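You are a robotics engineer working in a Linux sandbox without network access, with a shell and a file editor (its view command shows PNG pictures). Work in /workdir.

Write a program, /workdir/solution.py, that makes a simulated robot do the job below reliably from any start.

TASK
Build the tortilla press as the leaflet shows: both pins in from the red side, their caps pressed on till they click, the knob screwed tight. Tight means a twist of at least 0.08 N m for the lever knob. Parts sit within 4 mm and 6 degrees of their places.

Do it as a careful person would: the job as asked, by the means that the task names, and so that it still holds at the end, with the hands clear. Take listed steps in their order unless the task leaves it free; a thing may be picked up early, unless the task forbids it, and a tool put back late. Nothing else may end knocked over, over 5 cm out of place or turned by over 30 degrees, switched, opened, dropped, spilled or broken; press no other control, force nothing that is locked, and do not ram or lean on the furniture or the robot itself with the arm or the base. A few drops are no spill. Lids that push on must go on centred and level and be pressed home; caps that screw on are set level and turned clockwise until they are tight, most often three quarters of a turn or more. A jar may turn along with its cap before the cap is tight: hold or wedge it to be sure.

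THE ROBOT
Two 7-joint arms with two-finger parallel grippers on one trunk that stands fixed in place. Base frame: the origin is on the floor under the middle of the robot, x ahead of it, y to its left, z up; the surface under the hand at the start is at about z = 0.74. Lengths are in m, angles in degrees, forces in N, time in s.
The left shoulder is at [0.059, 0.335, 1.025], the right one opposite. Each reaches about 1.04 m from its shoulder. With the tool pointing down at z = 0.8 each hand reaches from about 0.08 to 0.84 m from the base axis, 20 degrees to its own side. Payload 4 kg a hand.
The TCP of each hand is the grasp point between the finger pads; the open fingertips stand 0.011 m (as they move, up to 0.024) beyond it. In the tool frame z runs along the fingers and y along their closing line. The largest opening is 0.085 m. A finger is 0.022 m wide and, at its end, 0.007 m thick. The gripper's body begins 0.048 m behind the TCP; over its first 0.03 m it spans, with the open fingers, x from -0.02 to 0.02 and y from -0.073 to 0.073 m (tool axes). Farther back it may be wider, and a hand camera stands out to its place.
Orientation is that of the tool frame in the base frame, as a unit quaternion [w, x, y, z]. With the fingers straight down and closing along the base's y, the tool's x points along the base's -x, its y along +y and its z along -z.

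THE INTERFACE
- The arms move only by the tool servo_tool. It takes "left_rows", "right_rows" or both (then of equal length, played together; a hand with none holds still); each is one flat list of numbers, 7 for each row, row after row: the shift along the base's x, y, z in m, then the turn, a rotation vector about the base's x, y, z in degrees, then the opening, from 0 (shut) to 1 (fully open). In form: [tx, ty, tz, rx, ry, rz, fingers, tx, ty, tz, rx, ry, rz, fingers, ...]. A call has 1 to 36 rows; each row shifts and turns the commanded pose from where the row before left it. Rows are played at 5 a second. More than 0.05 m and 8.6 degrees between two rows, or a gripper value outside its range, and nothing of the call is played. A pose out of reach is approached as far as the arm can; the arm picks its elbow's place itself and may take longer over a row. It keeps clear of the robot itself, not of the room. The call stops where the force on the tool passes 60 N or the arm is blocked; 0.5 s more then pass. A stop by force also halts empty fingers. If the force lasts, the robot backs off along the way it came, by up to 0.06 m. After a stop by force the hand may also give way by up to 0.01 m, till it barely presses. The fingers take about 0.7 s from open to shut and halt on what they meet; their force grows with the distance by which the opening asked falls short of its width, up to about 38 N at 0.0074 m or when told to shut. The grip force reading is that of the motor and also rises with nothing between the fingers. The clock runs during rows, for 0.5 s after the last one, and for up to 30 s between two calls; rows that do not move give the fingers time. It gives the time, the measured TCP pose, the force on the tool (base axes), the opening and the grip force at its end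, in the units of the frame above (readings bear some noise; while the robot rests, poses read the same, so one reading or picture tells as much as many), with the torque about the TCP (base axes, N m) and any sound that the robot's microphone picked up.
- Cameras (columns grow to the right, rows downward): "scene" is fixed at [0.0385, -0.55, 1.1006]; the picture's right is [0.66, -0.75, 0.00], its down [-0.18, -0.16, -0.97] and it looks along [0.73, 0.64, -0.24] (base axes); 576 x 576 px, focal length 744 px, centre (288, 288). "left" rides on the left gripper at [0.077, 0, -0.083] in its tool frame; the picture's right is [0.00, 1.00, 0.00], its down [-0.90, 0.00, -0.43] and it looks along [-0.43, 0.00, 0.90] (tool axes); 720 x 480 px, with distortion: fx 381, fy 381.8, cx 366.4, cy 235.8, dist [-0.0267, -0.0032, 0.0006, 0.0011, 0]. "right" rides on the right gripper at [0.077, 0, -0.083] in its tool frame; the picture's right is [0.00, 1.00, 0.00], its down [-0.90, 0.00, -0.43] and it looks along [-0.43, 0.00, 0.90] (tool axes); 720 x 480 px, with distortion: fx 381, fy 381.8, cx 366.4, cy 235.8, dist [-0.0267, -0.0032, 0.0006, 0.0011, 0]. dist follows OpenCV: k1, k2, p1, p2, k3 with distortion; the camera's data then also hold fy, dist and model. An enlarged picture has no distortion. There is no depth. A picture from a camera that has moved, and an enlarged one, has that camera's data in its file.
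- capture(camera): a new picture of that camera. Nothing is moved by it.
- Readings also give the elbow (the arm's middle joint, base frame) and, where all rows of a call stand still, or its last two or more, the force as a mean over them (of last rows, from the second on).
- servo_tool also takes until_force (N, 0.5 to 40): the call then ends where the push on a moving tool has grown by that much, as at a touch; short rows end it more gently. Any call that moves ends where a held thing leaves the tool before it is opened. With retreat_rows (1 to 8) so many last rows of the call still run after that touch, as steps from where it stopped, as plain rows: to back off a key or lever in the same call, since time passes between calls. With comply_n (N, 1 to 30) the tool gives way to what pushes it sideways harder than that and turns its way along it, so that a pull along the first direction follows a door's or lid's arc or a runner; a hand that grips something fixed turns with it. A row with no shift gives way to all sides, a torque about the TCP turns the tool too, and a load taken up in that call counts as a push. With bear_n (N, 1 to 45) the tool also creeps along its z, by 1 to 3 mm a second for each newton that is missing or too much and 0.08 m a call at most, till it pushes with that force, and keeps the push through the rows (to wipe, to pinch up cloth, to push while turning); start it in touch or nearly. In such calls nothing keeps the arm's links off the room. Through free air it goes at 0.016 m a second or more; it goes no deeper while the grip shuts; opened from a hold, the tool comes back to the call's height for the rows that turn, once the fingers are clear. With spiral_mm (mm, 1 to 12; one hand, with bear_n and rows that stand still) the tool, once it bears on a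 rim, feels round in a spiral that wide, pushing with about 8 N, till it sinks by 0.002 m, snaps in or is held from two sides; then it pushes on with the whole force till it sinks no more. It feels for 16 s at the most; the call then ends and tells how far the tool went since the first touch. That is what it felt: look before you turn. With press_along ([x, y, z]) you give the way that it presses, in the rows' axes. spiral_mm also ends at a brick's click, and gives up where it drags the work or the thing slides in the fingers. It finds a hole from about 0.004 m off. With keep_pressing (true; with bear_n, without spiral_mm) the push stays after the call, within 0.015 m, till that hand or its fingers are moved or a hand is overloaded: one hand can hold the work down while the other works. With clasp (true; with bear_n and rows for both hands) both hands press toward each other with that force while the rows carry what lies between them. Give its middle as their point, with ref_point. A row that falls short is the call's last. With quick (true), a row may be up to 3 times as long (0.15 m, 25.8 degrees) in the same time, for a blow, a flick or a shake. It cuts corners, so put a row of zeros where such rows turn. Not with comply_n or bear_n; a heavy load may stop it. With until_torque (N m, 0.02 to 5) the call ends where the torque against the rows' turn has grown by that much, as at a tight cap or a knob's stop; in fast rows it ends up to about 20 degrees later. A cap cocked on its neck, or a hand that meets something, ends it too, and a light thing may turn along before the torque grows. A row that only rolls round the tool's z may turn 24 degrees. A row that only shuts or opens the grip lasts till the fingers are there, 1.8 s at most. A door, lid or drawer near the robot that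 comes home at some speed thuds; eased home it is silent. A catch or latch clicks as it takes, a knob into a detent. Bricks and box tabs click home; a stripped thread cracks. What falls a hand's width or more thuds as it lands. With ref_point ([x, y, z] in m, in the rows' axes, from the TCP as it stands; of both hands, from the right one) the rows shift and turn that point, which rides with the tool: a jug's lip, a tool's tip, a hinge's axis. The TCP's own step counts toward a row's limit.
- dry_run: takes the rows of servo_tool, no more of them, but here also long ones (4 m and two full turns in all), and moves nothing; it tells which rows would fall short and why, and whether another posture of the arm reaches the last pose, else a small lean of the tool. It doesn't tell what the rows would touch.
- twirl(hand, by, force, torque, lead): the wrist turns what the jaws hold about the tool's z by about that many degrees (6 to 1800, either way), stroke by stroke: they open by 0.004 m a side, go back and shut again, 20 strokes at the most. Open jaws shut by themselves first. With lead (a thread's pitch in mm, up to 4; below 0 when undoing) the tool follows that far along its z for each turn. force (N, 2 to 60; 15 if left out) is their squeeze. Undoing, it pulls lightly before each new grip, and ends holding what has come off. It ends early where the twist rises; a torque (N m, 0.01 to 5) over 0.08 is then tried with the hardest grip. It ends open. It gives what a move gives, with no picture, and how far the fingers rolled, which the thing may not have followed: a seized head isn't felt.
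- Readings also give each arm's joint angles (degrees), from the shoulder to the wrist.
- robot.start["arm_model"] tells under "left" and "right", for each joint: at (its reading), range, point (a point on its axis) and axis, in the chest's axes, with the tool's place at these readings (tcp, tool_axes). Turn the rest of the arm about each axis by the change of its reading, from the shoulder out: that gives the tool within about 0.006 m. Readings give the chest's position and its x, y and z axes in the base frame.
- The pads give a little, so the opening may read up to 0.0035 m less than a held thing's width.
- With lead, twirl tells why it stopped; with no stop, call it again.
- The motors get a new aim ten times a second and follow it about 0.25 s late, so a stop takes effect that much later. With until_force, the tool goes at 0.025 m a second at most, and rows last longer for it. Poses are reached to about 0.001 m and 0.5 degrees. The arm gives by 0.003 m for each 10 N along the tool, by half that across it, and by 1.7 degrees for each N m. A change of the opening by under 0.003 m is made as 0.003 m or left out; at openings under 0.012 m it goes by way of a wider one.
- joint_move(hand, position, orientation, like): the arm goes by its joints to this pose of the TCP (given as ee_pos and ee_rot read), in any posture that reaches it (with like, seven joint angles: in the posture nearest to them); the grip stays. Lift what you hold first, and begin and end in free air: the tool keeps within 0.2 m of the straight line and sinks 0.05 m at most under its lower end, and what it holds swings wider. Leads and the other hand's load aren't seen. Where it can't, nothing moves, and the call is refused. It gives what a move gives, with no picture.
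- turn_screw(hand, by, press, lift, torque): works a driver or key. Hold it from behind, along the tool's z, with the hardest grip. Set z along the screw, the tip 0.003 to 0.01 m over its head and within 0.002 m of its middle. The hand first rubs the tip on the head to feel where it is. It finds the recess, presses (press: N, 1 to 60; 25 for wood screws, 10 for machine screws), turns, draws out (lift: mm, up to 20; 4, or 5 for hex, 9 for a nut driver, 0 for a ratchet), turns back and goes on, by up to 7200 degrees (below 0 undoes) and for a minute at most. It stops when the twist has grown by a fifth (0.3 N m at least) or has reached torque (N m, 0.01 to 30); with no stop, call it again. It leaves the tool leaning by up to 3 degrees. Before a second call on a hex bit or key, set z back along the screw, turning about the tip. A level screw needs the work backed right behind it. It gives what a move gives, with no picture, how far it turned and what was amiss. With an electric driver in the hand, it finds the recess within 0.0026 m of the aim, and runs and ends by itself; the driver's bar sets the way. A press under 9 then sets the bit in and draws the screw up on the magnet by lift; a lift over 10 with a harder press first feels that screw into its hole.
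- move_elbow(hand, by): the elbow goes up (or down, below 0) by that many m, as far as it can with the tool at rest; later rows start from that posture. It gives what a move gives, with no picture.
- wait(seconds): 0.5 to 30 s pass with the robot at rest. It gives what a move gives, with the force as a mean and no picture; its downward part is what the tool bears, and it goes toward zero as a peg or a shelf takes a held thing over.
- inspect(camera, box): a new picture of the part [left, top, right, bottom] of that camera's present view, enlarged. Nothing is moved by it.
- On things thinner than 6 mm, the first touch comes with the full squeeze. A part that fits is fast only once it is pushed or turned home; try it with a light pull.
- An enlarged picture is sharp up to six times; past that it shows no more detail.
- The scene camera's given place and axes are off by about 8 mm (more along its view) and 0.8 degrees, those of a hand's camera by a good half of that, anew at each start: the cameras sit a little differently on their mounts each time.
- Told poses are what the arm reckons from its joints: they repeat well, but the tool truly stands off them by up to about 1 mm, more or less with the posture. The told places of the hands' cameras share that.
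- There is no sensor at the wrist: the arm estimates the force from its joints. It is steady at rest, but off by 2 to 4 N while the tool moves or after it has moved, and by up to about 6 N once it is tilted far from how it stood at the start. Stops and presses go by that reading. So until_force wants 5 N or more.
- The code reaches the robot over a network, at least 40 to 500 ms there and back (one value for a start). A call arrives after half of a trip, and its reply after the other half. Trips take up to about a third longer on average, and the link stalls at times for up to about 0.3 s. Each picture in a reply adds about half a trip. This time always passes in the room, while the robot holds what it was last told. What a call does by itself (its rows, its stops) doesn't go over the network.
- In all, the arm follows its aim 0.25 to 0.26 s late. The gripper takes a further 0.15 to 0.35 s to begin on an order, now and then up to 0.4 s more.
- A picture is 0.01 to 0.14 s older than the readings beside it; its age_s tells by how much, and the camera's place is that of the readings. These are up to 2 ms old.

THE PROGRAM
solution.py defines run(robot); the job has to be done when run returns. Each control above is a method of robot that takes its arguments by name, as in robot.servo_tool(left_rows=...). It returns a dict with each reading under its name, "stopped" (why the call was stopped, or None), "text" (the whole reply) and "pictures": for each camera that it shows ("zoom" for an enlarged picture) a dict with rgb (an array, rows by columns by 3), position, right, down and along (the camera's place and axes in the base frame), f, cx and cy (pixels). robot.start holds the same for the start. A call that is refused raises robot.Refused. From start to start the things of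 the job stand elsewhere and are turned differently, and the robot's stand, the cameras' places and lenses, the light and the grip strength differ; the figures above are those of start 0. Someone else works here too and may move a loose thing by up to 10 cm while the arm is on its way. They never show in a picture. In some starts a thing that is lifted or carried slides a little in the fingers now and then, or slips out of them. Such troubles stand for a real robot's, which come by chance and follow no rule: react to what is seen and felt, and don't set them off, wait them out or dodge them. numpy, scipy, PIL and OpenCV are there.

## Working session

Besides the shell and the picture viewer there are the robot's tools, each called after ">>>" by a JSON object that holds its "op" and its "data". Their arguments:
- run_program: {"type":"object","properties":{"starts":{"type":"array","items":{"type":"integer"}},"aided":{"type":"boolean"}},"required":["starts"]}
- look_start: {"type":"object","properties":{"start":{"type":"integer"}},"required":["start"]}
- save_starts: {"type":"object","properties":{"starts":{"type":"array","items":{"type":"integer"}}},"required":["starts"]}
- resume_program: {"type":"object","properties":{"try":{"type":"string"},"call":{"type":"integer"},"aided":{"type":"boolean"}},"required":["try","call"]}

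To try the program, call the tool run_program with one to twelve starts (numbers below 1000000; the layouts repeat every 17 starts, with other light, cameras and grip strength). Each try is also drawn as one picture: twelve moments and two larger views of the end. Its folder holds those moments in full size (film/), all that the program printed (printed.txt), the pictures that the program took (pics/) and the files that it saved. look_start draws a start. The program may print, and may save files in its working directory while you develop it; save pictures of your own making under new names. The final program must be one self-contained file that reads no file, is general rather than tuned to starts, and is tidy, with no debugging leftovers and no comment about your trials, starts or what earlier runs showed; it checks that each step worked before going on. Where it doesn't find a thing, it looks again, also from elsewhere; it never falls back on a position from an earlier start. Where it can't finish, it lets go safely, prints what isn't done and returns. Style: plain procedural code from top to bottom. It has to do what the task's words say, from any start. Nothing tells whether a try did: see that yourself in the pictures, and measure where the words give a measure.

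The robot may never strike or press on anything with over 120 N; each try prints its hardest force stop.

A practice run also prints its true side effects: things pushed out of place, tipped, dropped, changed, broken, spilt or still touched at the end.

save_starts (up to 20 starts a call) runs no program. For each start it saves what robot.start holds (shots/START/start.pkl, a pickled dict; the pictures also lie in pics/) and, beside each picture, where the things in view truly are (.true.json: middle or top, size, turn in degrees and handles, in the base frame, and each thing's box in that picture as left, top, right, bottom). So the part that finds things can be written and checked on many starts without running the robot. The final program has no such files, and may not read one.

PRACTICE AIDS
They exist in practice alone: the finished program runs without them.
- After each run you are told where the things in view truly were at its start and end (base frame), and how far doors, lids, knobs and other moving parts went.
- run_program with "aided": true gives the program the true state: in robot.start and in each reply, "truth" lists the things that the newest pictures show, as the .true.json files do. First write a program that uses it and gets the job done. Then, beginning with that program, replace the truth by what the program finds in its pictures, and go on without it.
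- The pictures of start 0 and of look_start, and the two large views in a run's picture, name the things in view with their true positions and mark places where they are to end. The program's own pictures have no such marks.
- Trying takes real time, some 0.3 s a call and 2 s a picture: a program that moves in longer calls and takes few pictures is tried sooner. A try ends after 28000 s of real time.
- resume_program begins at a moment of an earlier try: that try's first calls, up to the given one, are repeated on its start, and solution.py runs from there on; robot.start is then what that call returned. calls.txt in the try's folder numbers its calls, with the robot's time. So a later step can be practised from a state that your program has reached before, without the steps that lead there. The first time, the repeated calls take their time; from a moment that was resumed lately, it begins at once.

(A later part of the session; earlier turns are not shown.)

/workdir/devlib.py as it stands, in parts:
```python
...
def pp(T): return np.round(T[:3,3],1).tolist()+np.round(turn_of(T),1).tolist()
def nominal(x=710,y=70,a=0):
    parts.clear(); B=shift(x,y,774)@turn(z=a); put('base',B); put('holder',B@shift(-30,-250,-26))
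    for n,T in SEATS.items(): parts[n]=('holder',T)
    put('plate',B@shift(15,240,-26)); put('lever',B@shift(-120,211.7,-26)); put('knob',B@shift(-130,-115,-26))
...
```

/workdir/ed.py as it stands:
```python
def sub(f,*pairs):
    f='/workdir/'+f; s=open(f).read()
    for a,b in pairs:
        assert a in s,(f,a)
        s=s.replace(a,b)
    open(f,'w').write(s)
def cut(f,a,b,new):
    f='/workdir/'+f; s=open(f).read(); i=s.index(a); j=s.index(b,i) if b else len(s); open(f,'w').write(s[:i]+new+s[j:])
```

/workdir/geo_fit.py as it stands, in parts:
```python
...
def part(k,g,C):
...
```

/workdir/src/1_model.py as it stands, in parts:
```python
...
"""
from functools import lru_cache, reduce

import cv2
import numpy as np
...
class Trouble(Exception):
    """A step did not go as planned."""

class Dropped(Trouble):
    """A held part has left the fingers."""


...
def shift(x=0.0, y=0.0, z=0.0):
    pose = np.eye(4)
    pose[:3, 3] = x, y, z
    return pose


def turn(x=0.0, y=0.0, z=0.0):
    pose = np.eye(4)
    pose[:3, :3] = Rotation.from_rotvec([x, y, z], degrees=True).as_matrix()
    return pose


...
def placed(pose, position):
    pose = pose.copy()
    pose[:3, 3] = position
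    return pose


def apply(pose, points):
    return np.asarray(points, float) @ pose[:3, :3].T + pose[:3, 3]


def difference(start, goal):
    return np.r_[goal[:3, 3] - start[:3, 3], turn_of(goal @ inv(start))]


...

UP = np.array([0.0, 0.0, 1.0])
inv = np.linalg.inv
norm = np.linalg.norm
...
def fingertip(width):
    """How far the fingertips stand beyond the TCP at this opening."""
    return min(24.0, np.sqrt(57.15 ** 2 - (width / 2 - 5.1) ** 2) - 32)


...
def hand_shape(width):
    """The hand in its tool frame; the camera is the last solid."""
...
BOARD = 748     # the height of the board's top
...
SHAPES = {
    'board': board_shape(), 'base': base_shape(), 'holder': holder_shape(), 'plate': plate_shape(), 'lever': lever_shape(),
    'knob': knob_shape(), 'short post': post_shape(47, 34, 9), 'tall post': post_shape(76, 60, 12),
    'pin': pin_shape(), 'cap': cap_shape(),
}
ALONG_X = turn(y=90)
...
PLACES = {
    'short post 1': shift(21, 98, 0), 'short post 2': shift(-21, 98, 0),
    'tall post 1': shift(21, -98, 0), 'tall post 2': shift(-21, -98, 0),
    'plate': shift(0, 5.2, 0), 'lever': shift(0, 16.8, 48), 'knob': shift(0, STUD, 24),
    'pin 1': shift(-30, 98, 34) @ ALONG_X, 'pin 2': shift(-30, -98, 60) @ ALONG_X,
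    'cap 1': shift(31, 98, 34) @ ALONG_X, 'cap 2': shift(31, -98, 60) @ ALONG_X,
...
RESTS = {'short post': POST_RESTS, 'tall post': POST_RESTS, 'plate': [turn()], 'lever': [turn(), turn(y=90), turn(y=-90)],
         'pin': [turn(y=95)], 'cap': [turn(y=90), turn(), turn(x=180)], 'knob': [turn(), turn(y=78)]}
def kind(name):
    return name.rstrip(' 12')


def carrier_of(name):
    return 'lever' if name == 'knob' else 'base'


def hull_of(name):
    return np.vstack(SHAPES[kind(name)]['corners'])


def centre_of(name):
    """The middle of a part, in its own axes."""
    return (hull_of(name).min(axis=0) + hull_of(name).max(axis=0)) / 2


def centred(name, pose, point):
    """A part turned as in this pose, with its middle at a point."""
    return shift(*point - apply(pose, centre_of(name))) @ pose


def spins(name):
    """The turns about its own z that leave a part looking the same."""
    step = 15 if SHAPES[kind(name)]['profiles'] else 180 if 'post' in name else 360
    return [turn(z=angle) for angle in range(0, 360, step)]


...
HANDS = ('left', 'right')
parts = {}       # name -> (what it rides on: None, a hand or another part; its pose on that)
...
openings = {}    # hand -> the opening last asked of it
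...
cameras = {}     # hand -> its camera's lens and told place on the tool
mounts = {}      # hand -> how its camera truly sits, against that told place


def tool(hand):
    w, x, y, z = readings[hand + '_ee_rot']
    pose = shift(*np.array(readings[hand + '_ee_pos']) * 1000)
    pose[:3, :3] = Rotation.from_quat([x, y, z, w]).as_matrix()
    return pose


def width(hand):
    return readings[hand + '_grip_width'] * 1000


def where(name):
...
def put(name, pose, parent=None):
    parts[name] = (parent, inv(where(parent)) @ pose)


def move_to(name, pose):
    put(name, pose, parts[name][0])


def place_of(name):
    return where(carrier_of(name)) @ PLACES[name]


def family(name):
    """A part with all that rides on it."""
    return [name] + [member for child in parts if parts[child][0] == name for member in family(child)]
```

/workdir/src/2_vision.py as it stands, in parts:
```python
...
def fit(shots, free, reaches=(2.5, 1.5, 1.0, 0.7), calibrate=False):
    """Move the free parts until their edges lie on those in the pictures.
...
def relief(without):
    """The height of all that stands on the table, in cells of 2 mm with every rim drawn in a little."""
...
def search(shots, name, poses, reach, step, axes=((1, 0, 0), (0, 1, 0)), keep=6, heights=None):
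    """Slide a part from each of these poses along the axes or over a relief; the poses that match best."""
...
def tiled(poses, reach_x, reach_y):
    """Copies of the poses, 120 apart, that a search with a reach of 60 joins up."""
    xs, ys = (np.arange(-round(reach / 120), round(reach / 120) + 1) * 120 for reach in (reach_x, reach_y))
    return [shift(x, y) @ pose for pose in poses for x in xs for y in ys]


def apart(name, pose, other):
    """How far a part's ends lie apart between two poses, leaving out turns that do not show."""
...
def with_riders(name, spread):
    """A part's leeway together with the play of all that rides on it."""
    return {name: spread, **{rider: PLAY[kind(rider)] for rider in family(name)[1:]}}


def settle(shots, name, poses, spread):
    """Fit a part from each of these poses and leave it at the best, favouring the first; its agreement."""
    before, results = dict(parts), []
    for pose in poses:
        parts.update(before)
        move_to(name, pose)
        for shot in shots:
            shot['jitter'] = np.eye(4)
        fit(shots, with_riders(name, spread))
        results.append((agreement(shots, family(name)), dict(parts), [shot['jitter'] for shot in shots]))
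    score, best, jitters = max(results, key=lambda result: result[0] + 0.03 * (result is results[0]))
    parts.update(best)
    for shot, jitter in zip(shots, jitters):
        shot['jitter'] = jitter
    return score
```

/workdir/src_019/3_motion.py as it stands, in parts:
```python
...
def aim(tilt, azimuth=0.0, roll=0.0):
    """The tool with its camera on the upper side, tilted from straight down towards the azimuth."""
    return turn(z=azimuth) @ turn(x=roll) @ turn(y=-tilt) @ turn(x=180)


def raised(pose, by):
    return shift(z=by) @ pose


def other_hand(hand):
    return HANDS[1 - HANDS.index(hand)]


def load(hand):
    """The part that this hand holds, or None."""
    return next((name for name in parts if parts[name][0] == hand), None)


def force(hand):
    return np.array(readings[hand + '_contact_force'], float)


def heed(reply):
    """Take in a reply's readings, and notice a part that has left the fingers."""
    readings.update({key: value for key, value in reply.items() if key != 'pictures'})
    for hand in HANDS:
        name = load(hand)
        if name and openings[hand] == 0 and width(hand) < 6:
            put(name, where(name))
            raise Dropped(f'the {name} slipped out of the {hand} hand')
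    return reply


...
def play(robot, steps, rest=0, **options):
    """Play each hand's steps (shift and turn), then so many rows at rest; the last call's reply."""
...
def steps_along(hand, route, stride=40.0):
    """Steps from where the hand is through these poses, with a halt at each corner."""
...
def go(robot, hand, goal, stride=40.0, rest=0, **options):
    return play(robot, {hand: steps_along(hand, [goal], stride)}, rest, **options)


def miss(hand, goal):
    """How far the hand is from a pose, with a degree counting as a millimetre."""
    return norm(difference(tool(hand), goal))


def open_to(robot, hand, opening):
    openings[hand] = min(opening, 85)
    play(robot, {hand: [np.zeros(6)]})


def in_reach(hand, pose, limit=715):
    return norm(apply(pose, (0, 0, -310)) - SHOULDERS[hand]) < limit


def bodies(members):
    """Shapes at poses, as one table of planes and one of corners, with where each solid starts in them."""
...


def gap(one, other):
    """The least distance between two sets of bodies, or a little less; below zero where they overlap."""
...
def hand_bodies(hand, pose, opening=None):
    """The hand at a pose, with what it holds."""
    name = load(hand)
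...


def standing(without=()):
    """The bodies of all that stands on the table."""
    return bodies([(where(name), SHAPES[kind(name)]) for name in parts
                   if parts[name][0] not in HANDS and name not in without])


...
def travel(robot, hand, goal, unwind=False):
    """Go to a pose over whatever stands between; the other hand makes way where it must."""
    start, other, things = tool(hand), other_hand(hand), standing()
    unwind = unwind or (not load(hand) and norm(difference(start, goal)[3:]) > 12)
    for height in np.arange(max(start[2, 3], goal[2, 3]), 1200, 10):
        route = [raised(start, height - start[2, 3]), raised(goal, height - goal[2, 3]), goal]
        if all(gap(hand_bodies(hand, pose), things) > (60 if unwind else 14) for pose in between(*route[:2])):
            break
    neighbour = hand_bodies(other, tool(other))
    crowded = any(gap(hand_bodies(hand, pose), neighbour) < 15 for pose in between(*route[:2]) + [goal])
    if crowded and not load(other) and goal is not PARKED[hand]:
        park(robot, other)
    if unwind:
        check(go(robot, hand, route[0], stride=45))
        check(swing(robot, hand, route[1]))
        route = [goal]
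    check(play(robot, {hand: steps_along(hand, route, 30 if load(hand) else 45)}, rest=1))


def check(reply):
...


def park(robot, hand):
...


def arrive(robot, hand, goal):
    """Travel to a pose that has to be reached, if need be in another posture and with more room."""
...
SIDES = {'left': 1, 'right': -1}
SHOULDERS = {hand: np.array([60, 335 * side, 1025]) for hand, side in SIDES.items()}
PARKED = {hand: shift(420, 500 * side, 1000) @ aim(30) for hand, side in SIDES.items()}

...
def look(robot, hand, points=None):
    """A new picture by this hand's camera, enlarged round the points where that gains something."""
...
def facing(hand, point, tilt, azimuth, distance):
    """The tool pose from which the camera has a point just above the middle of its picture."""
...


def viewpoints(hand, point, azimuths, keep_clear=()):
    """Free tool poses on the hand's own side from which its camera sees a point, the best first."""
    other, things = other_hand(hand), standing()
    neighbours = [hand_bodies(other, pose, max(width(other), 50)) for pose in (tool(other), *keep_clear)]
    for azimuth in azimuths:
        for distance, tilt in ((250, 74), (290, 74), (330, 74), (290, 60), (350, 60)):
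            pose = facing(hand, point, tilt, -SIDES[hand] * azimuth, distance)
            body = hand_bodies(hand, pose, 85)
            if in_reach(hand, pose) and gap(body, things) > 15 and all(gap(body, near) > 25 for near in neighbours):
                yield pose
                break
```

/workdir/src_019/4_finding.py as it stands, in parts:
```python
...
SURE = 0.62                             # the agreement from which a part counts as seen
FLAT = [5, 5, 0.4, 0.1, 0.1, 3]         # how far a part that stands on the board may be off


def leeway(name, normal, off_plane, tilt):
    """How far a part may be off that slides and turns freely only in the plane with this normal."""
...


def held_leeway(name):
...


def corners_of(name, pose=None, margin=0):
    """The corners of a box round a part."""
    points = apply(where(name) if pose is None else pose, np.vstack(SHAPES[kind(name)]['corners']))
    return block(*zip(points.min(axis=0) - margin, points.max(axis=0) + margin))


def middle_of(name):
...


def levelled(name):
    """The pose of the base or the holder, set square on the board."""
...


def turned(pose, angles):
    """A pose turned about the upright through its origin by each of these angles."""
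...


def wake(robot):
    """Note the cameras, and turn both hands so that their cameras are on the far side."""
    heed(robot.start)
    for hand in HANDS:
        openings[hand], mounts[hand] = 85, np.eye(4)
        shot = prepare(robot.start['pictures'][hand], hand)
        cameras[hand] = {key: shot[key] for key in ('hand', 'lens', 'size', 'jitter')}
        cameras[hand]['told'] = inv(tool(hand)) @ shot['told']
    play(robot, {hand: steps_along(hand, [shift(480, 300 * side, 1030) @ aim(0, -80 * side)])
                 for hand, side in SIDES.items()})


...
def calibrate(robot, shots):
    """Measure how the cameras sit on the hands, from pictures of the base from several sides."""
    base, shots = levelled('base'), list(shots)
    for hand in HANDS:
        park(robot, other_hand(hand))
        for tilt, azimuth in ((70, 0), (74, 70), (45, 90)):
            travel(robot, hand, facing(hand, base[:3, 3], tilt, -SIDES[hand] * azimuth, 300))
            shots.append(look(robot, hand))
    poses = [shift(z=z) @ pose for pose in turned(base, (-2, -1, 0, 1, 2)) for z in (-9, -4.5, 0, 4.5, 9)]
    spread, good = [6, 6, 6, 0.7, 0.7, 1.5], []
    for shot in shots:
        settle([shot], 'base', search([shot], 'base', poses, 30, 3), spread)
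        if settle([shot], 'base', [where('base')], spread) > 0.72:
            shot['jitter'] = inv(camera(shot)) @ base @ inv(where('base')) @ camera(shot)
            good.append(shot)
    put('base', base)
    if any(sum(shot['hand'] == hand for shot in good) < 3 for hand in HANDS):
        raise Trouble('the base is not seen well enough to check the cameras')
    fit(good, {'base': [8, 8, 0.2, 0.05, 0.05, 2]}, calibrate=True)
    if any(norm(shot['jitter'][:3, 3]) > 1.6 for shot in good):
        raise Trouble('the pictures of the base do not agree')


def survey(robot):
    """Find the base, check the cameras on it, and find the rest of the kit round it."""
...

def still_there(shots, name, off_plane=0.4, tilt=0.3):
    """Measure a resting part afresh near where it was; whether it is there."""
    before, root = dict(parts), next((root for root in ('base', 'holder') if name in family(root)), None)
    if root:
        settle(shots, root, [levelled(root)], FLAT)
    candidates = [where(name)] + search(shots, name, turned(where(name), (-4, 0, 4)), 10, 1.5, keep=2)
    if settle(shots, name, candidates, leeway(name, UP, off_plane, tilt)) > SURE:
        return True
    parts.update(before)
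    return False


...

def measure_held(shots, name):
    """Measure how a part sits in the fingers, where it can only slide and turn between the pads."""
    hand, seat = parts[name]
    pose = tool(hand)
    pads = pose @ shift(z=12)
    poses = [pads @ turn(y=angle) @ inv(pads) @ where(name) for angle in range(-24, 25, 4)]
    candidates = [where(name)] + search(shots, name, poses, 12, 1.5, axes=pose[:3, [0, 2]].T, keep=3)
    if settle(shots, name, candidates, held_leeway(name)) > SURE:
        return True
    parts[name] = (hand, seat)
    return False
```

```bash
cd /workdir && git mv 2>/dev/null; mv src/5_steps.py /tmp/old_steps.py && cat > src/5_planning.py <<'E'


# ---------------------------------------------------------------- choosing a grip

# Where a part can be pinched, the usual spot first: the spot, the tool's azimuth and the width there.
PINCHES = {
    'short post': [((0, 0, z), azimuth, size) for azimuth, size in ((0, 32), (90, 18)) for z in (33, 22)],
    'tall post': [((0, 0, z), azimuth, size) for azimuth, size in ((0, 32), (90, 18)) for z in (62, 48)],
    'plate': [((0, y, 38), -90, 22) for y in (4.5, -20, 30)],
    'lever': [((0, y, 12), -90, 22) for y in (-50, 0, 40)],
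    'pin': [((0, 0, z), 0, 20) for z in (-13.7, -7)],
    'cap': [((0, 0, z), 0, 20) for z in (18.2, 13, 9)],
    'knob': [((0, 0, 24), 0, 31)],
}
# The usual grip: the hand, its tilt and how far the fingertips pass the spot; last, by how much
# the tilt may differ in a grip that is to set the part.
USUAL = {
    'short post': ('right', 38, 12, 100), 'tall post': ('right', 25, 12, 100),
    'plate': ('left', 12, 12, 45), 'lever': ('left', 25, 4, 45),
    'pin': ('right', 115, 5, 35), 'cap': ('right', 110, 2, 20), 'knob': ('left', 0, 17, 0),
}
# The way that a part comes from, in the base's axes; how far out it first meets the press, and where it first halts.
WAYS = {
    'short post': (UP, 16, 36), 'tall post': (UP, 16, 36), 'plate': (UP, 27, 87), 'lever': (UP, 28, 48),
    'pin': (-AHEAD, 75, 95), 'cap': (AHEAD, 14, 28), 'knob': (UP, 12, 32),
}
# Flat tops on which a part can be set down to take it another way.
SHELVES = [('base', (-25, 0, 0)), ('board', (-120, 20, 0)), ('board', (-25, 240, 0)), ('board', (-120, 212, 0))]
SLACK = 12      # by how much the fingers open round a part


def grips(name):
    """The ways to hold a part, the usual one first."""
    usual_hand, usual_tilt, usual_depth, lean = USUAL[kind(name)]
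    pinches = PINCHES[kind(name)]
    ways = [(usual_hand, 0, usual_tilt, usual_depth)]
    ways += product(HANDS, range(len(pinches)), range(-165, 181, 15), (12, 7, 2))
    found = []
    for hand, index, tilt, depth in ways:
        spot, azimuth, size = pinches[index]
        found.append({'hand': hand, 'size': size, 'sets': abs(tilt - usual_tilt) <= lean, 'cost': index - depth / 3,
                      'pose': shift(*spot) @ aim(tilt, azimuth) @ shift(z=depth - fingertip(size))})
    return found


def drawn_back(pose, by):
    """A tool pose drawn back upwards, in the plane of the pads."""
    way = UP - pose[:3, 1] * pose[2, 1]
    return shift(*by * way / norm(way)) @ pose


def way_out(name, by):
    return shift(*where('base')[:3, :3] @ WAYS[kind(name)][0] * by)


def angle_between(poses, other):
    return np.degrees(np.arccos(np.clip(((poses[..., :3, :3] * other[:3, :3]).sum(axis=(-1, -2)) - 1) / 2, -1, 1)))


def awkwardness(hand, poses):
    """How ill these tool poses suit an arm; infinite for those that are not to be used."""
    cost = angle_between(poses, EASY_AIMS[hand]) / 30 + 15 * abs(poses[:, 2, 1]) + 4 * poses[:, 2, 2]
    cost += np.maximum(stretch(hand, poses) - 690, 0) / 10
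    usable = (poses[:, 2, 2] < -0.45) & (abs(poses[:, 2, 1]) < 0.62) & (stretch(hand, poses) < 728)
    return np.where(usable, cost, np.inf)


def holds(name, pose, choices, setting=False):
    """For each grip that has room and reach with a part in this pose: its cost and the tool's pose on the part."""
    things, turns, found = standing(but={name: pose}), np.array(spins(name)), {}
    for index, grip in enumerate(choices):
        costs = awkwardness(grip['hand'], pose @ turns @ grip['pose'])
        for best in np.argsort(costs)[:4]:
            if costs[best] == np.inf or (setting and not grip['sets']):
                break
            there = pose @ turns[best] @ grip['pose']
            way = [there, way_out(name, WAYS[kind(name)][2]) @ there if setting else drawn_back(there, 30)]
            if stretch(grip['hand'], way[1]) > 734:
                continue
            room = min(gap(bodies([(step, hand_shape(grip['size'] + SLACK))]), things) for step in way)
            if room > (-1 if setting else 0.8):
                found[index] = (costs[best] + max(0, 5 - room), turns[best] @ grip['pose'], there)
                break
    return found


def squared(name, pose):
    """A turned piece's pose spun until its y lies level; any other part's pose as it is."""
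    if not SHAPES[kind(name)]['profiles']:
        return pose
    reference = (AHEAD if abs(pose[2, 2]) > 0.95 else -UP) @ pose[:3, :3]
    return pose @ turn(z=np.degrees(np.arctan2(reference[1], reference[0])))


def stopovers(name):
    """Free poses in which a part can rest on the way, each with its cost."""
    things = standing(but={name: None})
    for (rank, (top, spot)), (shakiness, rest) in product(enumerate(SHELVES), enumerate(RESTS[kind(name)])):
        point = apply(where(top), spot)
        for yaw in range(0, 360, 45):
            pose = centred(name, turn(z=yaw) @ rest, point)
            pose = raised(pose, point[2] - apply(pose, hull_of(name))[:, 2].min())
            if gap(bodies([(raised(pose, 7), SHAPES[kind(name)])]), things) > 6:
                yield rank + 5 * shakiness, pose


def link(choices, one, other):
    """The best grip that serves in two poses: its cost and its number."""
    return min(((choices[index]['cost'] + one[index][0] + other[index][0] + angle_between(one[index][2], other[index][2]) / 30,
                 index) for index in one if index in other), default=(np.inf, None))


def plan(name, failed):
    """The next move that gets a part to its place.

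    It is a grip, with the tool's pose on the part at the start and at the end, and the pose in which
    the part is to rest on the way (None if it goes straight in).  Grips that have failed are left out.
    """
    for choices in (grips(name)[:1], grips(name)):
        here = holds(name, where(name), choices)
        here = {index: hold for index, hold in here.items()
                if all(norm(difference(hold[2], pose)) > 12 for pose in failed)}
        targets = [(0, None, holds(name, place_of(name), choices, setting=True))]
        if link(choices, here, targets[0][2])[1] is not None:
            break
    else:
        resting = [(cost, pose, holds(name, pose, choices)) for cost, pose in stopovers(name) if here]
        for _ in range(3):
            targets = [(cost + min((rest + link(choices, held, then)[0] for rest, _, then in targets), default=np.inf), pose, held)
                       for cost, pose, held in resting]
            targets = [target for target in targets if target[0] < np.inf]
            if any(link(choices, here, held)[1] is not None for _, _, held in targets):
                break
        else:
            raise Trouble(f'no grip is found for the {name}')
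    _, stopover, there = min(targets, key=lambda target: target[0] + link(choices, here, target[2])[0])
    index = link(choices, here, there)[1]
    return {**choices[index], 'start': here[index][1], 'end': there[index][1], 'stopover': stopover}
E
cat > src/6_steps.py <<'E'


# ---------------------------------------------------------------- taking and putting down

def feel(robot, hand, goal, limit=7):
    """Go gently to a pose until something is in the way; how far it still is."""
    left = norm(difference(tool(hand), goal)[:3])
    for _ in range(4):
        before, stopped = left, go(robot, hand, goal, stride=5, until_force=limit)['stopped']
        left = norm(difference(tool(hand), goal)[:3])
        if not stopped or before - left < 1.5:
            break
    return left


def take(robot, name, move):
    """Grip a part, looking at it on the way down and again before the fingers close."""
    hand, grip, size = move['hand'], move['start'], move['size']
    for _ in range(2):
        openings[hand] = size + SLACK
        arrive(robot, hand, drawn_back(where(name) @ grip, 50))
        if not still_there([look(robot, hand, corners_of(name, margin=25))], name):
            raise Moved(f'the {name} is not where it was')
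        go(robot, hand, drawn_back(where(name) @ grip, 38))
        blocked = feel(robot, hand, where(name) @ grip) > 3
        if not still_there([look(robot, hand)], name) or blocked or miss(hand, where(name) @ grip) > 5:
            continue
        if miss(hand, where(name) @ grip) > 1.5:
            go(robot, hand, where(name) @ grip)
        open_to(robot, hand, 0)
        if -2.5 < width(hand) - size < 1.2:
            put(name, tool(hand) @ inv(move['end']), hand)
            return
        open_to(robot, hand, size + SLACK)
    raise Trouble(f'the {name} cannot be gripped that way')


def let_go(robot, name, parent):
    hand = parts[name][0]
    put(name, where(name), parent)
    open_to(robot, hand, width(hand) + SLACK)
    go(robot, hand, drawn_back(tool(hand), 45), stride=15)


def set_aside(robot, name, pose):
    """Set a held part down on a flat top, in this pose."""
    hand = parts[name][0]
    arrive(robot, hand, raised(pose @ inv(parts[name][1]), 30))
    measure_held([look(robot, hand)], name)
    go(robot, hand, raised(pose @ inv(parts[name][1]), 16), stride=10)
    feel(robot, hand, raised(pose @ inv(parts[name][1]), -1), limit=6)
    let_go(robot, name, None)


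def free_hands(robot):
    """Put down what is held, in the press or on a flat top, and lift both hands clear."""
    for hand in HANDS:
        name = load(hand)
        if not name:
            go(robot, hand, raised(tool(hand), 30), stride=15)
        elif engaged(name):
            let_go(robot, name, carrier_of(name))
        else:
            grip = [{'hand': hand, 'size': round(width(hand)), 'pose': inv(parts[name][1])}]
            options = [(cost + hold[0] + angle_between(hold[2], tool(hand)) / 30, hold[2] @ parts[name][1])
                       for cost, pose in stopovers(name) for hold in holds(name, pose, grip).values()]
            if options:
                set_aside(robot, name, min(options, key=lambda option: option[0])[1])
            else:
                feel(robot, hand, raised(tool(hand), BOARD - 8 - corners_of(name)[:, 2].min()), limit=6)
                let_go(robot, name, None)


# ---------------------------------------------------------------- lining a part up with the press

# From which sides the other hand watches, the best first.
WATCH = {'short post': (60, 40, 80), 'tall post': (60, 40, 80), 'plate': (55, 35, 75), 'lever': (45, 25, 65),
         'pin': (60, 75, 45), 'cap': (80, 70, 90), 'knob': (50, 30, 70)}


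def goal_for(name, out=0.0):
    """The tool pose that has a held part this far out of its place; the plate keeps off the short posts."""
    aside = shift(*where('base')[:3, 1] * (-5 if name == 'plate' and out > 5 else 0))
    return aside @ way_out(name, out) @ place_of(name) @ inv(parts[name][1])


def how_far_out(name):
    return where('base')[:3, :3] @ WAYS[kind(name)][0] @ (where(name) - place_of(name))[:3, 3]


def engaged(name):
    """Whether a part is already in the press, in line with its place."""
    out, place = how_far_out(name), place_of(name)
    aside = norm((way_out(name, -out) @ where(name) - place)[:3, 3])
    if name in ('plate', 'lever'):
        return -3 < out < WAYS[name][1] - 4 and aside < 15 and angle_between(where(name), place) < 5
    return -4 < out < WAYS[kind(name)][1] - 3 and aside < 5 and where(name)[:3, 2] @ place[:3, 2] > 0.98


def region(name):
    """The stretch of the press where a part goes in."""
    return np.vstack([corners_of(name, place_of(name), 22), corners_of(name, margin=8)])


def watch(robot, name, observer, skip=0):
    """Send the free hand to where it sees a part go in."""
    keep_clear = [goal_for(name, out) for out in (WAYS[kind(name)][2], 0)] if parts[name][0] in HANDS else []
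    poses = list(viewpoints(observer, region(name).mean(axis=0), WATCH[kind(name)], keep_clear))
    if not poses:
        raise Trouble(f'there is no place from which to watch the {name}')
    openings[observer] = 85
    if miss(observer, poses[skip % len(poses)]) > 12:
        travel(robot, observer, poses[skip % len(poses)])


def measure(robot, name, whole=False):
    """Measure a held part against the press, with both cameras and from another side if need be."""
    hand = parts[name][0]
    observer = other_hand(hand)
    for attempt in range(4):
        if attempt:
            watch(robot, name, observer, attempt)
        if (whole or attempt) and not track([look(robot, observer)], 'base', far=attempt > 0):
            continue
        shots = [look(robot, eye, region(name)) for eye in (hand, observer)]
        if track(shots[1:], 'base') and measure_held(shots, name):
            fit(shots, {**with_riders('base', [3, 3, 1.2, 0.15, 0.15, 1]), name: held_leeway(name)})
            return
    raise Trouble(f'the {name} is not seen against the press')


def line_up(robot, name, attempt):
    """Bring a held part just before its place, measuring it at two halts on the way."""
    hand, (_, mouth, halt) = parts[name][0], WAYS[kind(name)]
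    if miss(hand, goal_for(name, halt)) > 4:
        arrive(robot, hand, goal_for(name, halt))
    watch(robot, name, other_hand(hand), attempt // 2)
    measure(robot, name, whole=True)
    for _ in range(3):
        if gap(bodies([(goal_for(name), hand_shape(round(width(hand))))]), standing()) < -2.5:
            raise Trouble(f'the {name} has slid too far in the fingers')
        route = [goal_for(name, out) for out in (halt - 4, mouth + 10)]
        check(play(robot, {hand: steps_along(hand, route, stride=10)}, rest=1))
        measure(robot, name)
        if miss(hand, goal_for(name, mouth + 10)) < 3:
            break
    # After a miss the aim is shifted a little, to one side and then to the other.
    aside = where('base')[:3, :3] @ np.cross(WAYS[kind(name)][0], (0, 1, 0)) * (0, 0, 0.8, -0.8, 1.5, -1.5)[attempt]
    put(name, shift(*aside) @ where(name), hand)
    go(robot, hand, goal_for(name, mouth + 3.5))


# ---------------------------------------------------------------- putting a part in

def set_down(robot, name):
    """Lower a post, the plate or the lever into its place; whether it went in."""
    hand = parts[name][0]
    stages = {'plate': (8, 4, 1, -1), 'lever': (1, -1)}.get(name, (-1,))
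    if all(feel(robot, hand, goal_for(name, out)) < 3 for out in stages if out < how_far_out(name) + 2):
        return True
    measure(robot, name)
    return engaged(name)


def push_pin(robot, name):
    """Push a pin through in stages, watching that it gains on the press; whether it got there."""
    hand = parts[name][0]
    for out in (62, 47, 23, 1):
        for _ in range(2):
            if how_far_out(name) > out + 2.5:
                feel(robot, hand, goal_for(name, out), limit=9)
                track([look(robot, other_hand(hand), region(name))], 'base')
        if how_far_out(name) > out + 2.5:
            return False
    return True


def press_cap(robot, name):
    """Back the pin's head with the other hand's fingertips and press the cap on; whether it clicked."""
    hand = parts[name][0]
    backer, axis = other_hand(hand), where('base')[:3, 0]
    backing = place_of(name.replace('cap', 'pin')) @ inv(ALONG_X) @ shift(-14) @ aim(68) @ shift(-9, 0, -24)
    openings[backer] = 0
    arrive(robot, backer, shift(*-14 * axis) @ backing)
    feel(robot, backer, shift(*-axis) @ backing)
    lines, unloaded = {side: tool(side) for side in HANDS}, force(hand)
    ordered = {side: np.zeros(6) for side in HANDS}
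    for _ in range(45):
        # The arms give under the load, so each step also leads both hands back to their lines.
        steps = {side: difference(tool(side), lines[side]) for side in HANDS}
        steps[hand][:3] -= axis * (axis @ steps[hand][:3] + 2)
        reply = play(robot, {side: [steps[side]] for side in HANDS})
        ordered = {side: ordered[side] + steps[side] for side in HANDS}
        clicked = 'snap' in reply['text'] or 'click' in reply['text']
        if clicked or reply['stopped'] or axis @ (force(hand) - unloaded) > 42 or how_far_out(name) < -6:
            break
    if not reply['stopped']:
        strain = {side: ordered[side] - difference(lines[side], tool(side)) for side in HANDS}
        play(robot, {side: [-strain[side] / 6] * 6 for side in HANDS})
    go(robot, backer, shift(*-25 * axis) @ tool(backer))
    return clicked


def screw_knob(robot, name):
    """Set the knob on the stud and turn it until the twist rises twice running; whether it stands on the stud."""
    hand = parts[name][0]
    if feel(robot, hand, goal_for(name), limit=6) > 9.5:
        return False
    over, size, rises = goal_for(name, 3), width(hand), 0
    put(name, where(name), 'lever')
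    for _ in range(12):
        reply = heed(robot.twirl(hand=hand, by=360, force=20, torque=0.15, lead=1))
        rises = rises + 1 if 'twist' in (reply['stopped'] or '') else 0
        openings[hand] = size + SLACK
        go(robot, hand, over)
        if rises > 1 and reply['fingers rolled'] < 60:
            move_to(name, place_of(name))
            return True
        if reply['stopped'] and not rises:
            break
    raise Trouble('the knob does not get tight')


def put_in(robot, name):
    """Put a held part into its place, let it go and measure how it sits."""
    hand = parts[name][0]
    insert = {'pin': push_pin, 'cap': press_cap, 'knob': screw_knob}.get(kind(name), set_down)
    for attempt in range(6):
        if attempt or not engaged(name):
            line_up(robot, name, attempt)
        else:
            watch(robot, name, other_hand(hand))
        if insert(robot, name):
            break
        check(go(robot, hand, goal_for(name, WAYS[kind(name)][2]), stride=8))
    else:
        raise Trouble(f'the {name} does not go in')
    fastened.add(name)
    if load(hand):
        let_go(robot, name, carrier_of(name))
    else:
        go(robot, hand, raised(tool(hand), 45), stride=15)
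    for attempt in range(3):
        if attempt or kind(name) == 'cap':
            watch(robot, name, other_hand(hand), attempt)
        shots = [look(robot, eye, region(name)) for eye in (hand, other_hand(hand))]
        if track(shots, 'base') and still_there(shots, name, place_of(name)):
            return
    raise Moved(f'the {name} is not seen on the press')


def is_done(name, tolerance):
    """Whether a part is in its place: a cap or the knob made fast, a hole in line with those of the posts."""
    if name in ('plate', 'lever'):
        hole = apply(inv(PLACES[name]) @ PLACES['pin 1' if name == 'plate' else 'pin 2'], (0, 0, 30))
        if abs(where('base')[:3, 1] @ (apply(where(name), hole) - apply(place_of(name), hole))) > tolerance:
            return False
    return apart(name, where(name), place_of(name)) < 2.5 + tolerance and (name in fastened or kind(name) not in ('cap', 'knob'))


def mount(robot, name):
    """Bring a part into its place and see that it sits there, starting afresh after any trouble."""
    failed, lost = [], False
    for attempt in range(12):
        try:
            if lost:
                free_hands(robot)
                find_again(robot, name)
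                lost = False
            else:
                move_to(name, squared(name, where(name)))
                move = plan(name, failed)
                try:
                    take(robot, name, move)
                except Trouble as trouble:
                    failed += [] if isinstance(trouble, Moved) else [where(name) @ move['start']]
                    raise
                if move['stopover'] is not None or not engaged(name):
                    check(go(robot, move['hand'], raised(tool(move['hand']), 24), stride=8))
                if move['stopover'] is None:
                    put_in(robot, name)
                else:
                    set_aside(robot, name, move['stopover'])
                    lost = not still_there([look(robot, move['hand'])], name)
        except Trouble as trouble:
            print(f'Starting afresh, as {trouble}.')
            lost = True
        if not lost and is_done(name, 1 + 0.1 * attempt):
            put(name, where(name), carrier_of(name))
            return
    raise Trouble(f'the {name} could not be mounted')


ORDER = ('short post 1', 'short post 2', 'tall post 1', 'tall post 2', 'plate', 'pin 1', 'cap 1',
         'lever', 'pin 2', 'cap 2', 'knob')


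def run(robot):
    to_do = list(ORDER)
    try:
        wake(robot)
        survey(robot)
        for name in ORDER:
            mount(robot, name)
            to_do.remove(name)
    except (Trouble, robot.Refused) as trouble:
        print(f'Giving up, as {trouble}. Not done: {", ".join(to_do)}.')
    for _ in range(3):
        try:
            free_hands(robot)
            for hand in HANDS:
                park(robot, hand)
            return
        except (Trouble, robot.Refused) as trouble:
            print(f'The hands are not clear yet, as {trouble}.')
E
python - <<'E'
from ed import *
sub('src/1_model.py',
("from functools import lru_cache, reduce\n","from functools import lru_cache, reduce\nfrom itertools import product\n"),
('''class Dropped(Trouble):
    """A held part has left the fingers."""''','''class Moved(Trouble):
    """A part is no longer where it was."""'''),
("UP = np.array([0.0, 0.0, 1.0])","AHEAD, UP = np.array([1.0, 0.0, 0.0]), np.array([0.0, 0.0, 1.0])"),
("step = 15 if SHAPES","step = 12 if SHAPES"),
("mounts = {}      # hand -> how its camera truly sits, against that told place\n","mounts = {}      # hand -> how its camera truly sits, against that told place\nfastened = set() # the parts that have been felt or heard to go home\n"))
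sub('src/2_vision.py',
("def settle(shots, name, poses, spread):","def settle(shots, name, poses, spread, favour=0.03):"),
("result[0] + 0.03 * (result is results[0])","result[0] + favour * (result is results[0])"))
sub('src/3_motion.py',
("raise Dropped(","raise Moved("),
('''def in_reach(hand, pose, limit=715):
    return norm(apply(pose, (0, 0, -310)) - SHOULDERS[hand]) < limit
''','''def stretch(hand, poses):
    """How far the wrist is from the shoulder; the arm is straight at 735."""
    return norm(poses[..., :3, 3] - 310 * poses[..., :3, 2] - SHOULDERS[hand], axis=-1)
'''),
("in_reach(hand, pose) and","stretch(hand, pose) < 715 and"),
('''def standing(without=()):
    """The bodies of all that stands on the table."""
    return bodies([(where(name), SHAPES[kind(name)]) for name in parts
                   if parts[name][0] not in HANDS and name not in without])''',
'''def standing(but=None):
    """The bodies of all that stands on the table; but gives parts another pose, or None to leave them out."""
    poses = {name: where(name) for name in parts if parts[name][0] not in HANDS} | (but or {})
    return bodies([(pose, SHAPES[kind(name)]) for name, pose in poses.items() if pose is not None])'''),
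("unwind = unwind or (not load(hand) and norm(difference(start, goal)[3:]) > 12)","unwind = unwind or norm(difference(start, goal)[3:]) > (100 if load(hand) else 12)"),
("30 if load(hand) else 45","20 if load(hand) else 45"),
("PARKED = {","EASY_AIMS = {hand: aim(25, -45 * side) for hand, side in SIDES.items()}\nPARKED = {"))
sub('src/4_finding.py',
("""    points = apply(where(name) if pose is None else pose, np.vstack(SHAPES[kind(name)]['corners']))""",
 """    points = apply(where(name) if pose is None else pose, hull_of(name))"""),
("    wake(robot)\n    put('base'","    put('base'"),
("FLAT = [5, 5, 0.4, 0.1, 0.1, 3]         # how far a part that stands on the board may be off\n",
 "FLAT = [5, 5, 0.4, 0.1, 0.1, 3]         # how far a part that stands on the board may be off\nLOOSE = [6, 6, 6, 8, 8, 8]              # and one that has fallen\n"))
cut('src/4_finding.py','def still_there(','def measure_held(','''def root_of(name):
    """The base or the holder, where a part rides on one of them."""
    return next((root for root in ('base', 'holder') if name in family(root)), None)


def track(shots, root, far=False):
    """Measure where the base or the holder stands now, searching far if asked; whether it is seen."""
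    before, last = dict(parts), levelled(root)
    for name in family(root):
        if 'post' in name and apart(name, where(name), place_of(name)) < 2.5:
            put(name, place_of(name), 'base')
    if settle(shots, root, [last], FLAT) > SURE:
        return True
    if settle(shots, root, search(shots, root, turned(last, range(-12, 13, 2)), 40, 3), FLAT) > SURE:
        return True
    if far and settle(shots, root, search(shots, root, tiled(turned(last, range(-30, 31, 3)), 120, 120), 60, 5), FLAT) > SURE:
        return True
    parts.update(before)
    return False


def still_there(shots, name, place=None):
    """Measure a resting part afresh, near where it was or in the place that it should have; whether it is there."""
    before, root = dict(parts), root_of(name)
    if root and place is None:
        settle(shots, root, [levelled(root)], FLAT)
    candidates = [where(name)] + search(shots, name, turned(where(name), (-4, 0, 4)), 10, 1.5, keep=2)
    if place is None:
        score = settle(shots, name, candidates, leeway(name, UP, 0.4, 0.3))
    else:
        score = settle(shots, name, [place] + candidates, leeway(name, UP, 1.5, 1.5), favour=0.08)
    if score < SURE:
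        parts.update(before)
    return score >= SURE


def look_round(robot, point, box=None):
    """Pictures of a place from above and from two sides, enlarged round the box if one is given."""
    near, shots = HANDS[int(point[1] < 0)], []
    for hand, tilt, azimuth in ((near, 30, 0), (near, 60, 70), (other_hand(near), 66, 50), (near, 66, 0), (near, 48, 30)):
        pose = facing(hand, point, tilt, -SIDES[hand] * azimuth, 300)
        if len(shots) < 3 and stretch(hand, pose) < 715 and gap(hand_bodies(hand, pose, 85), standing()) > 15:
            park(robot, other_hand(hand))
            openings[hand] = 85
            travel(robot, hand, pose)
            shots.append(look(robot, hand, box))
    return shots


def hunt(shots, name, point, reach):
    """Search round a point for a part that may lie, stand or lean in any way; whether it is found."""
    dice, heights, things = np.random.default_rng(0), relief(name), standing(but={name: None})
    step = np.clip(np.degrees(12 / np.ptp(hull_of(name), axis=0).max()), 3, 15)
    rests = [turn(z=yaw) @ rest for rest in RESTS[kind(name)] for yaw in np.arange(0, 360, step)]
    for lean in (0, 12, 25):
        poses = [centred(name, turn(*dice.normal(0, lean, 2)) @ rest, point) for rest in rests]
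        candidates = search(shots, name, tiled(poses, reach, reach), 60, 4, keep=10, heights=heights)
        for spread in (1.5 * step, 0.7 * step):
            poses = [centred(name, turn(*dice.normal(0, spread, 3)) @ pose, apply(pose, centre_of(name)))
                     for pose in candidates for _ in range(15)]
            candidates = search(shots, name, candidates + poses, 9, 3, axes=np.eye(3), keep=8)
            candidates = [pose for pose in candidates if gap(bodies([(pose, SHAPES[kind(name)])]), things) > -6]
        if candidates and settle(shots, name, candidates, LOOSE) > 0.72:
            return True
    return False


def find_again(robot, name):
    """Look for a part that has fallen or been moved: where it was, round about, and all over the table."""
    root, last = root_of(name), placed(np.eye(4), middle_of(name))
    places = [last] + [where('board') @ shift(x, y) for x, y in ((-30, 0), (-30, 260), (-30, -260))]
    for place in places:
        point = np.r_[place[:2, 3], BOARD + 20]
        shots = look_round(robot, point)
        for carrier in ('base', 'holder'):
            track(shots, carrier, far=carrier == root)
        if root and place is last and still_there(shots, name):
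            return
        put(name, where(name))
        for reach in (0, 120):
            if shots and hunt(shots, name, point, reach):
                closer = look_round(robot, middle_of(name), corners_of(name, margin=25))
                reverse = centred(name, where(name) @ turn(x=180), apply(where(name), centre_of(name)))
                if settle(closer, name, [where(name), reverse], LOOSE, favour=0) > 0.68:
                    return
        move_to(name, centred(name, where(name), last[:3, 3]))
    raise Trouble(f'the {name} is not found again')


''')
sub('src/4_finding.py',("search(shots, name, poses, 12, 1.5, axes","search(shots, name, poses, 18, 1.5, axes"))
E
sh build.sh; cat > t_p.py <<'E'
from devlib import *
def show(name,m): 
    print('  ',m['hand'],'size',m['size'],'pick',pp(where(name)@m['start'])[:3],np.round((where(name)@m['start'])[:3,2],2),'cam',np.round((where(name)@m['start'])[:3,0],1),'->', 'PLACE' if m['stopover'] is None else pp(m['stopover']), np.round(((place_of(name) if m['stopover'] is None else m['stopover'])@m['end'])[:3,2],2),np.round(((place_of(name) if m['stopover'] is None else m['stopover'])@m['end'])[:3,0],1))
if __name__=='__main__':
 for b in ((710,70,0),(719,59,-2),(712,34,0),(714,72,1)):
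  nominal(*b); put('board',levelled('base')@shift(z=-26)); print(b)
  for name in ORDER:
    t=time.time(); move_to(name,squared(name,where(name))); m=plan(name,[]); print(name,round(time.time()-t,2),end=''); show(name,m)
    put(name,place_of(name),carrier_of(name))
E
python t_p.py
```

```text
(710, 70, 0)
short post 1 0.05   right size 32 pick [772.6, -130.0, 812.5] [ 0.62 -0.   -0.79] cam [0.8 0.  0.6] -> PLACE [ 0.62 -0.   -0.79] [0.8 0.  0.6]
short post 2 0.05   right size 32 pick [717.6, -130.0, 812.5] [ 0.62 -0.   -0.79] cam [0.8 0.  0.6] -> PLACE [ 0.62 -0.   -0.79] [0.8 0.  0.6]
tall post 1 0.05   right size 32 pick [774.9, -210.0, 842.9] [ 0.42 -0.   -0.91] cam [0.9 0.  0.4] -> PLACE [ 0.42 -0.   -0.91] [0.9 0.  0.4]
tall post 2 0.06   right size 32 pick [719.9, -210.0, 842.9] [ 0.42 -0.   -0.91] cam [0.9 0.  0.4] -> PLACE [ 0.42 -0.   -0.91] [0.9 0.  0.4]
plate 0.04   left size 22 pick [725.0, 317.0, 797.7] [-0.   -0.21 -0.98] cam [ 0.  -1.   0.2] -> PLACE [-0.   -0.21 -0.98] [ 0.  -1.   0.2]
pin 1 0.03   right size 20 pick [558.3, -121.0, 787.2] [ 0.42 -0.   -0.91] cam [0.9 0.  0.4] -> PLACE [ 0.42 -0.   -0.91] [0.9 0.  0.4]
cap 1 0.04   right size 20 pick [585.9, -241.0, 788.7] [ 0.34 -0.   -0.94] cam [0.9 0.  0.3] -> PLACE [ 0.34  0.38 -0.86] [ 0.9 -0.1  0.3]
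lever 0.04   left size 22 pick [590.0, 240.2, 778.1] [-0.   -0.42 -0.91] cam [ 0.  -0.9  0.4] -> PLACE [-0.   -0.42 -0.91] [ 0.  -0.9  0.4]
pin 2 0.03   right size 20 pick [558.3, -176.0, 787.2] [ 0.42 -0.   -0.91] cam [0.9 0.  0.4] -> PLACE [ 0.42 -0.   -0.91] [0.9 0.  0.4]
cap 2 0.04   right size 20 pick [651.2, -241.0, 788.7] [ 0.34 -0.   -0.94] cam [0.9 0.  0.3] -> PLACE [ 0.34 -0.   -0.94] [0.9 0.  0.3]
knob 0.02   left size 31 pick [580.0, -45.0, 779.0] [-0. -0. -1.] cam [ 0.7 -0.7  0. ] -> PLACE [-0. -0. -1.] [ 0.7 -0.7  0. ]
(719, 59, -2)
short post 1 0.05   right size 32 pick [774.6, -143.1, 812.5] [ 0.62 -0.02 -0.79] cam [ 0.8 -0.   0.6] -> PLACE [ 0.62 -0.02 -0.79] [ 0.8 -0.   0.6]
short post 2 0.06   right size 32 pick [719.6, -141.1, 812.5] [ 0.62 -0.02 -0.79] cam [ 0.8 -0.   0.6] -> PLACE [ 0.62 -0.02 -0.79] [ 0.8 -0.   0.6]
tall post 1 0.06   right size 32 pick [774.1, -223.1, 842.9] [ 0.42 -0.01 -0.91] cam [ 0.9 -0.   0.4] -> PLACE [ 0.42 -0.01 -0.91] [ 0.9 -0.   0.4]
tall post 2 0.05   right size 32 pick [719.2, -221.2, 842.9] [ 0.42 -0.01 -0.91] cam [ 0.9 -0.   0.4] -> PLACE [ 0.42 -0.01 -0.91] [ 0.9 -0.   0.4]
plate 0.04   left size 22 pick [742.6, 305.3, 797.7] [-0.01 -0.21 -0.98] cam [-0.  -1.   0.2] -> PLACE [-0.01 -0.21 -0.98] [-0.  -1.   0.2]
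pin 1 0.03   right size 20 pick [560.7, -126.6, 787.2] [ 0.42 -0.01 -0.91] cam [ 0.9 -0.   0.4] -> PLACE [ 0.42 -0.01 -0.91] [ 0.9 -0.   0.4]
cap 1 0.04   right size 20 pick [584.1, -247.5, 788.7] [ 0.34 -0.01 -0.94] cam [ 0.9 -0.   0.3] -> PLACE [ 0.36  0.37 -0.86] [ 0.9 -0.2  0.3]
lever 0.04   left size 22 pick [605.0, 233.2, 778.1] [-0.01 -0.42 -0.91] cam [-0.  -0.9  0.4] -> PLACE [-0.01 -0.42 -0.91] [-0.  -0.9  0.4]
pin 2 0.03   right size 20 pick [558.8, -181.6, 787.2] [ 0.42 -0.01 -0.91] cam [ 0.9 -0.   0.4] -> PLACE [ 0.42 -0.01 -0.91] [ 0.9 -0.   0.4]
cap 2 0.04   right size 20 pick [649.4, -249.8, 788.7] [ 0.34 -0.01 -0.94] cam [ 0.9 -0.   0.3] -> PLACE [ 0.34 -0.01 -0.94] [ 0.9 -0.   0.3]
knob 0.02   left size 31 pick [585.1, -51.4, 779.0] [-0. -0. -1.] cam [ 0.7 -0.7  0. ] -> PLACE [-0. -0. -1.] [ 0.6 -0.8  0. ]
(712, 34, 0)
short post 1 0.05   right size 32 pick [774.6, -166.0, 812.5] [ 0.62 -0.   -0.79] cam [0.8 0.  0.6] -> PLACE [ 0.62 -0.   -0.79] [0.8 0.  0.6]
short post 2 0.05   right size 32 pick [719.6, -166.0, 812.5] [ 0.62 -0.   -0.79] cam [0.8 0.  0.6] -> PLACE [ 0.62 -0.   -0.79] [0.8 0.  0.6]
tall post 1 0.05   right size 32 pick [776.9, -246.0, 842.9] [ 0.42 -0.   -0.91] cam [0.9 0.  0.4] -> PLACE [ 0.42 -0.   -0.91] [0.9 0.  0.4]
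tall post 2 0.06   right size 32 pick [721.9, -246.0, 842.9] [ 0.42 -0.   -0.91] cam [0.9 0.  0.4] -> PLACE [ 0.42 -0.   -0.91] [0.9 0.  0.4]
plate 0.04   left size 22 pick [727.0, 281.0, 797.7] [-0.   -0.21 -0.98] cam [ 0.  -1.   0.2] -> PLACE [-0.   -0.21 -0.98] [ 0.  -1.   0.2]
pin 1 0.03   right size 20 pick [560.3, -157.0, 787.2] [ 0.42 -0.   -0.91] cam [0.9 0.  0.4] -> PLACE [ 0.42 -0.   -0.91] [0.9 0.  0.4]
cap 1 0.04   right size 20 pick [587.9, -277.0, 788.7] [ 0.34 -0.   -0.94] cam [0.9 0.  0.3] -> PLACE [ 0.34  0.38 -0.86] [ 0.9 -0.1  0.3]
lever 0.04   left size 22 pick [592.0, 204.2, 778.1] [-0.   -0.42 -0.91] cam [ 0.  -0.9  0.4] -> PLACE [-0.   -0.42 -0.91] [ 0.  -0.9  0.4]
pin 2 0.03   right size 20 pick [560.3, -212.0, 787.2] [ 0.42 -0.   -0.91] cam [0.9 0.  0.4] -> PLACE [ 0.42 -0.   -0.91] [0.9 0.  0.4]
cap 2 0.04   right size 20 pick [653.2, -277.0, 788.7] [ 0.34 -0.   -0.94] cam [0.9 0.  0.3] -> PLACE [ 0.34 -0.   -0.94] [0.9 0.  0.3]
knob 0.02   left size 31 pick [582.0, -81.0, 779.0] [-0. -0. -1.] cam [ 0.7 -0.7  0. ] -> PLACE [-0. -0. -1.] [ 0.7 -0.7  0. ]
(714, 72, 1)
short post 1 0.06   right size 32 pick [780.1, -126.9, 812.5] [ 0.62  0.01 -0.79] cam [0.8 0.  0.6] -> PLACE [ 0.62  0.01 -0.79] [0.8 0.  0.6]
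short post 2 0.06   right size 32 pick [725.1, -127.8, 812.5] [ 0.62  0.01 -0.79] cam [0.8 0.  0.6] -> PLACE [ 0.62  0.01 -0.79] [0.8 0.  0.6]
tall post 1 0.06   right size 32 pick [783.8, -206.8, 842.9] [ 0.42  0.01 -0.91] cam [0.9 0.  0.4] -> PLACE [ 0.42  0.01 -0.91] [0.9 0.  0.4]
tall post 2 0.06   right size 32 pick [728.8, -207.8, 842.9] [ 0.42  0.01 -0.91] cam [0.9 0.  0.4] -> PLACE [ 0.42  0.01 -0.91] [0.9 0.  0.4]
plate 0.05   left size 22 pick [724.7, 319.2, 797.7] [ 0.   -0.21 -0.98] cam [ 0.  -1.   0.2] -> PLACE [ 0.   -0.21 -0.98] [ 0.  -1.   0.2]
pin 1 0.04   right size 20 pick [565.6, -121.6, 787.2] [ 0.42  0.01 -0.91] cam [0.9 0.  0.4] -> PLACE [ 0.42  0.01 -0.91] [0.9 0.  0.4]
cap 1 0.05   right size 20 pick [595.3, -241.1, 788.7] [ 0.34  0.01 -0.94] cam [0.9 0.  0.3] -> PLACE [ 0.34  0.39 -0.86] [ 0.9 -0.1  0.3]
lever 0.05   left size 22 pick [591.0, 240.0, 778.1] [ 0.01 -0.42 -0.91] cam [ 0.  -0.9  0.4] -> PLACE [ 0.01 -0.42 -0.91] [ 0.  -0.9  0.4]
pin 2 0.03   right size 20 pick [566.6, -176.6, 787.2] [ 0.42  0.01 -0.91] cam [0.9 0.  0.4] -> PLACE [ 0.42  0.01 -0.91] [0.9 0.  0.4]
cap 2 0.05   right size 20 pick [660.6, -240.0, 788.7] [ 0.34  0.01 -0.94] cam [0.9 0.  0.3] -> PLACE [ 0.34  0.01 -0.94] [0.9 0.  0.3]
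knob 0.02   left size 31 pick [586.0, -45.3, 779.0] [-0. -0. -1.] cam [ 0.7 -0.7  0. ] -> PLACE [-0. -0. -1.] [ 0.7 -0.7  0. ]
```

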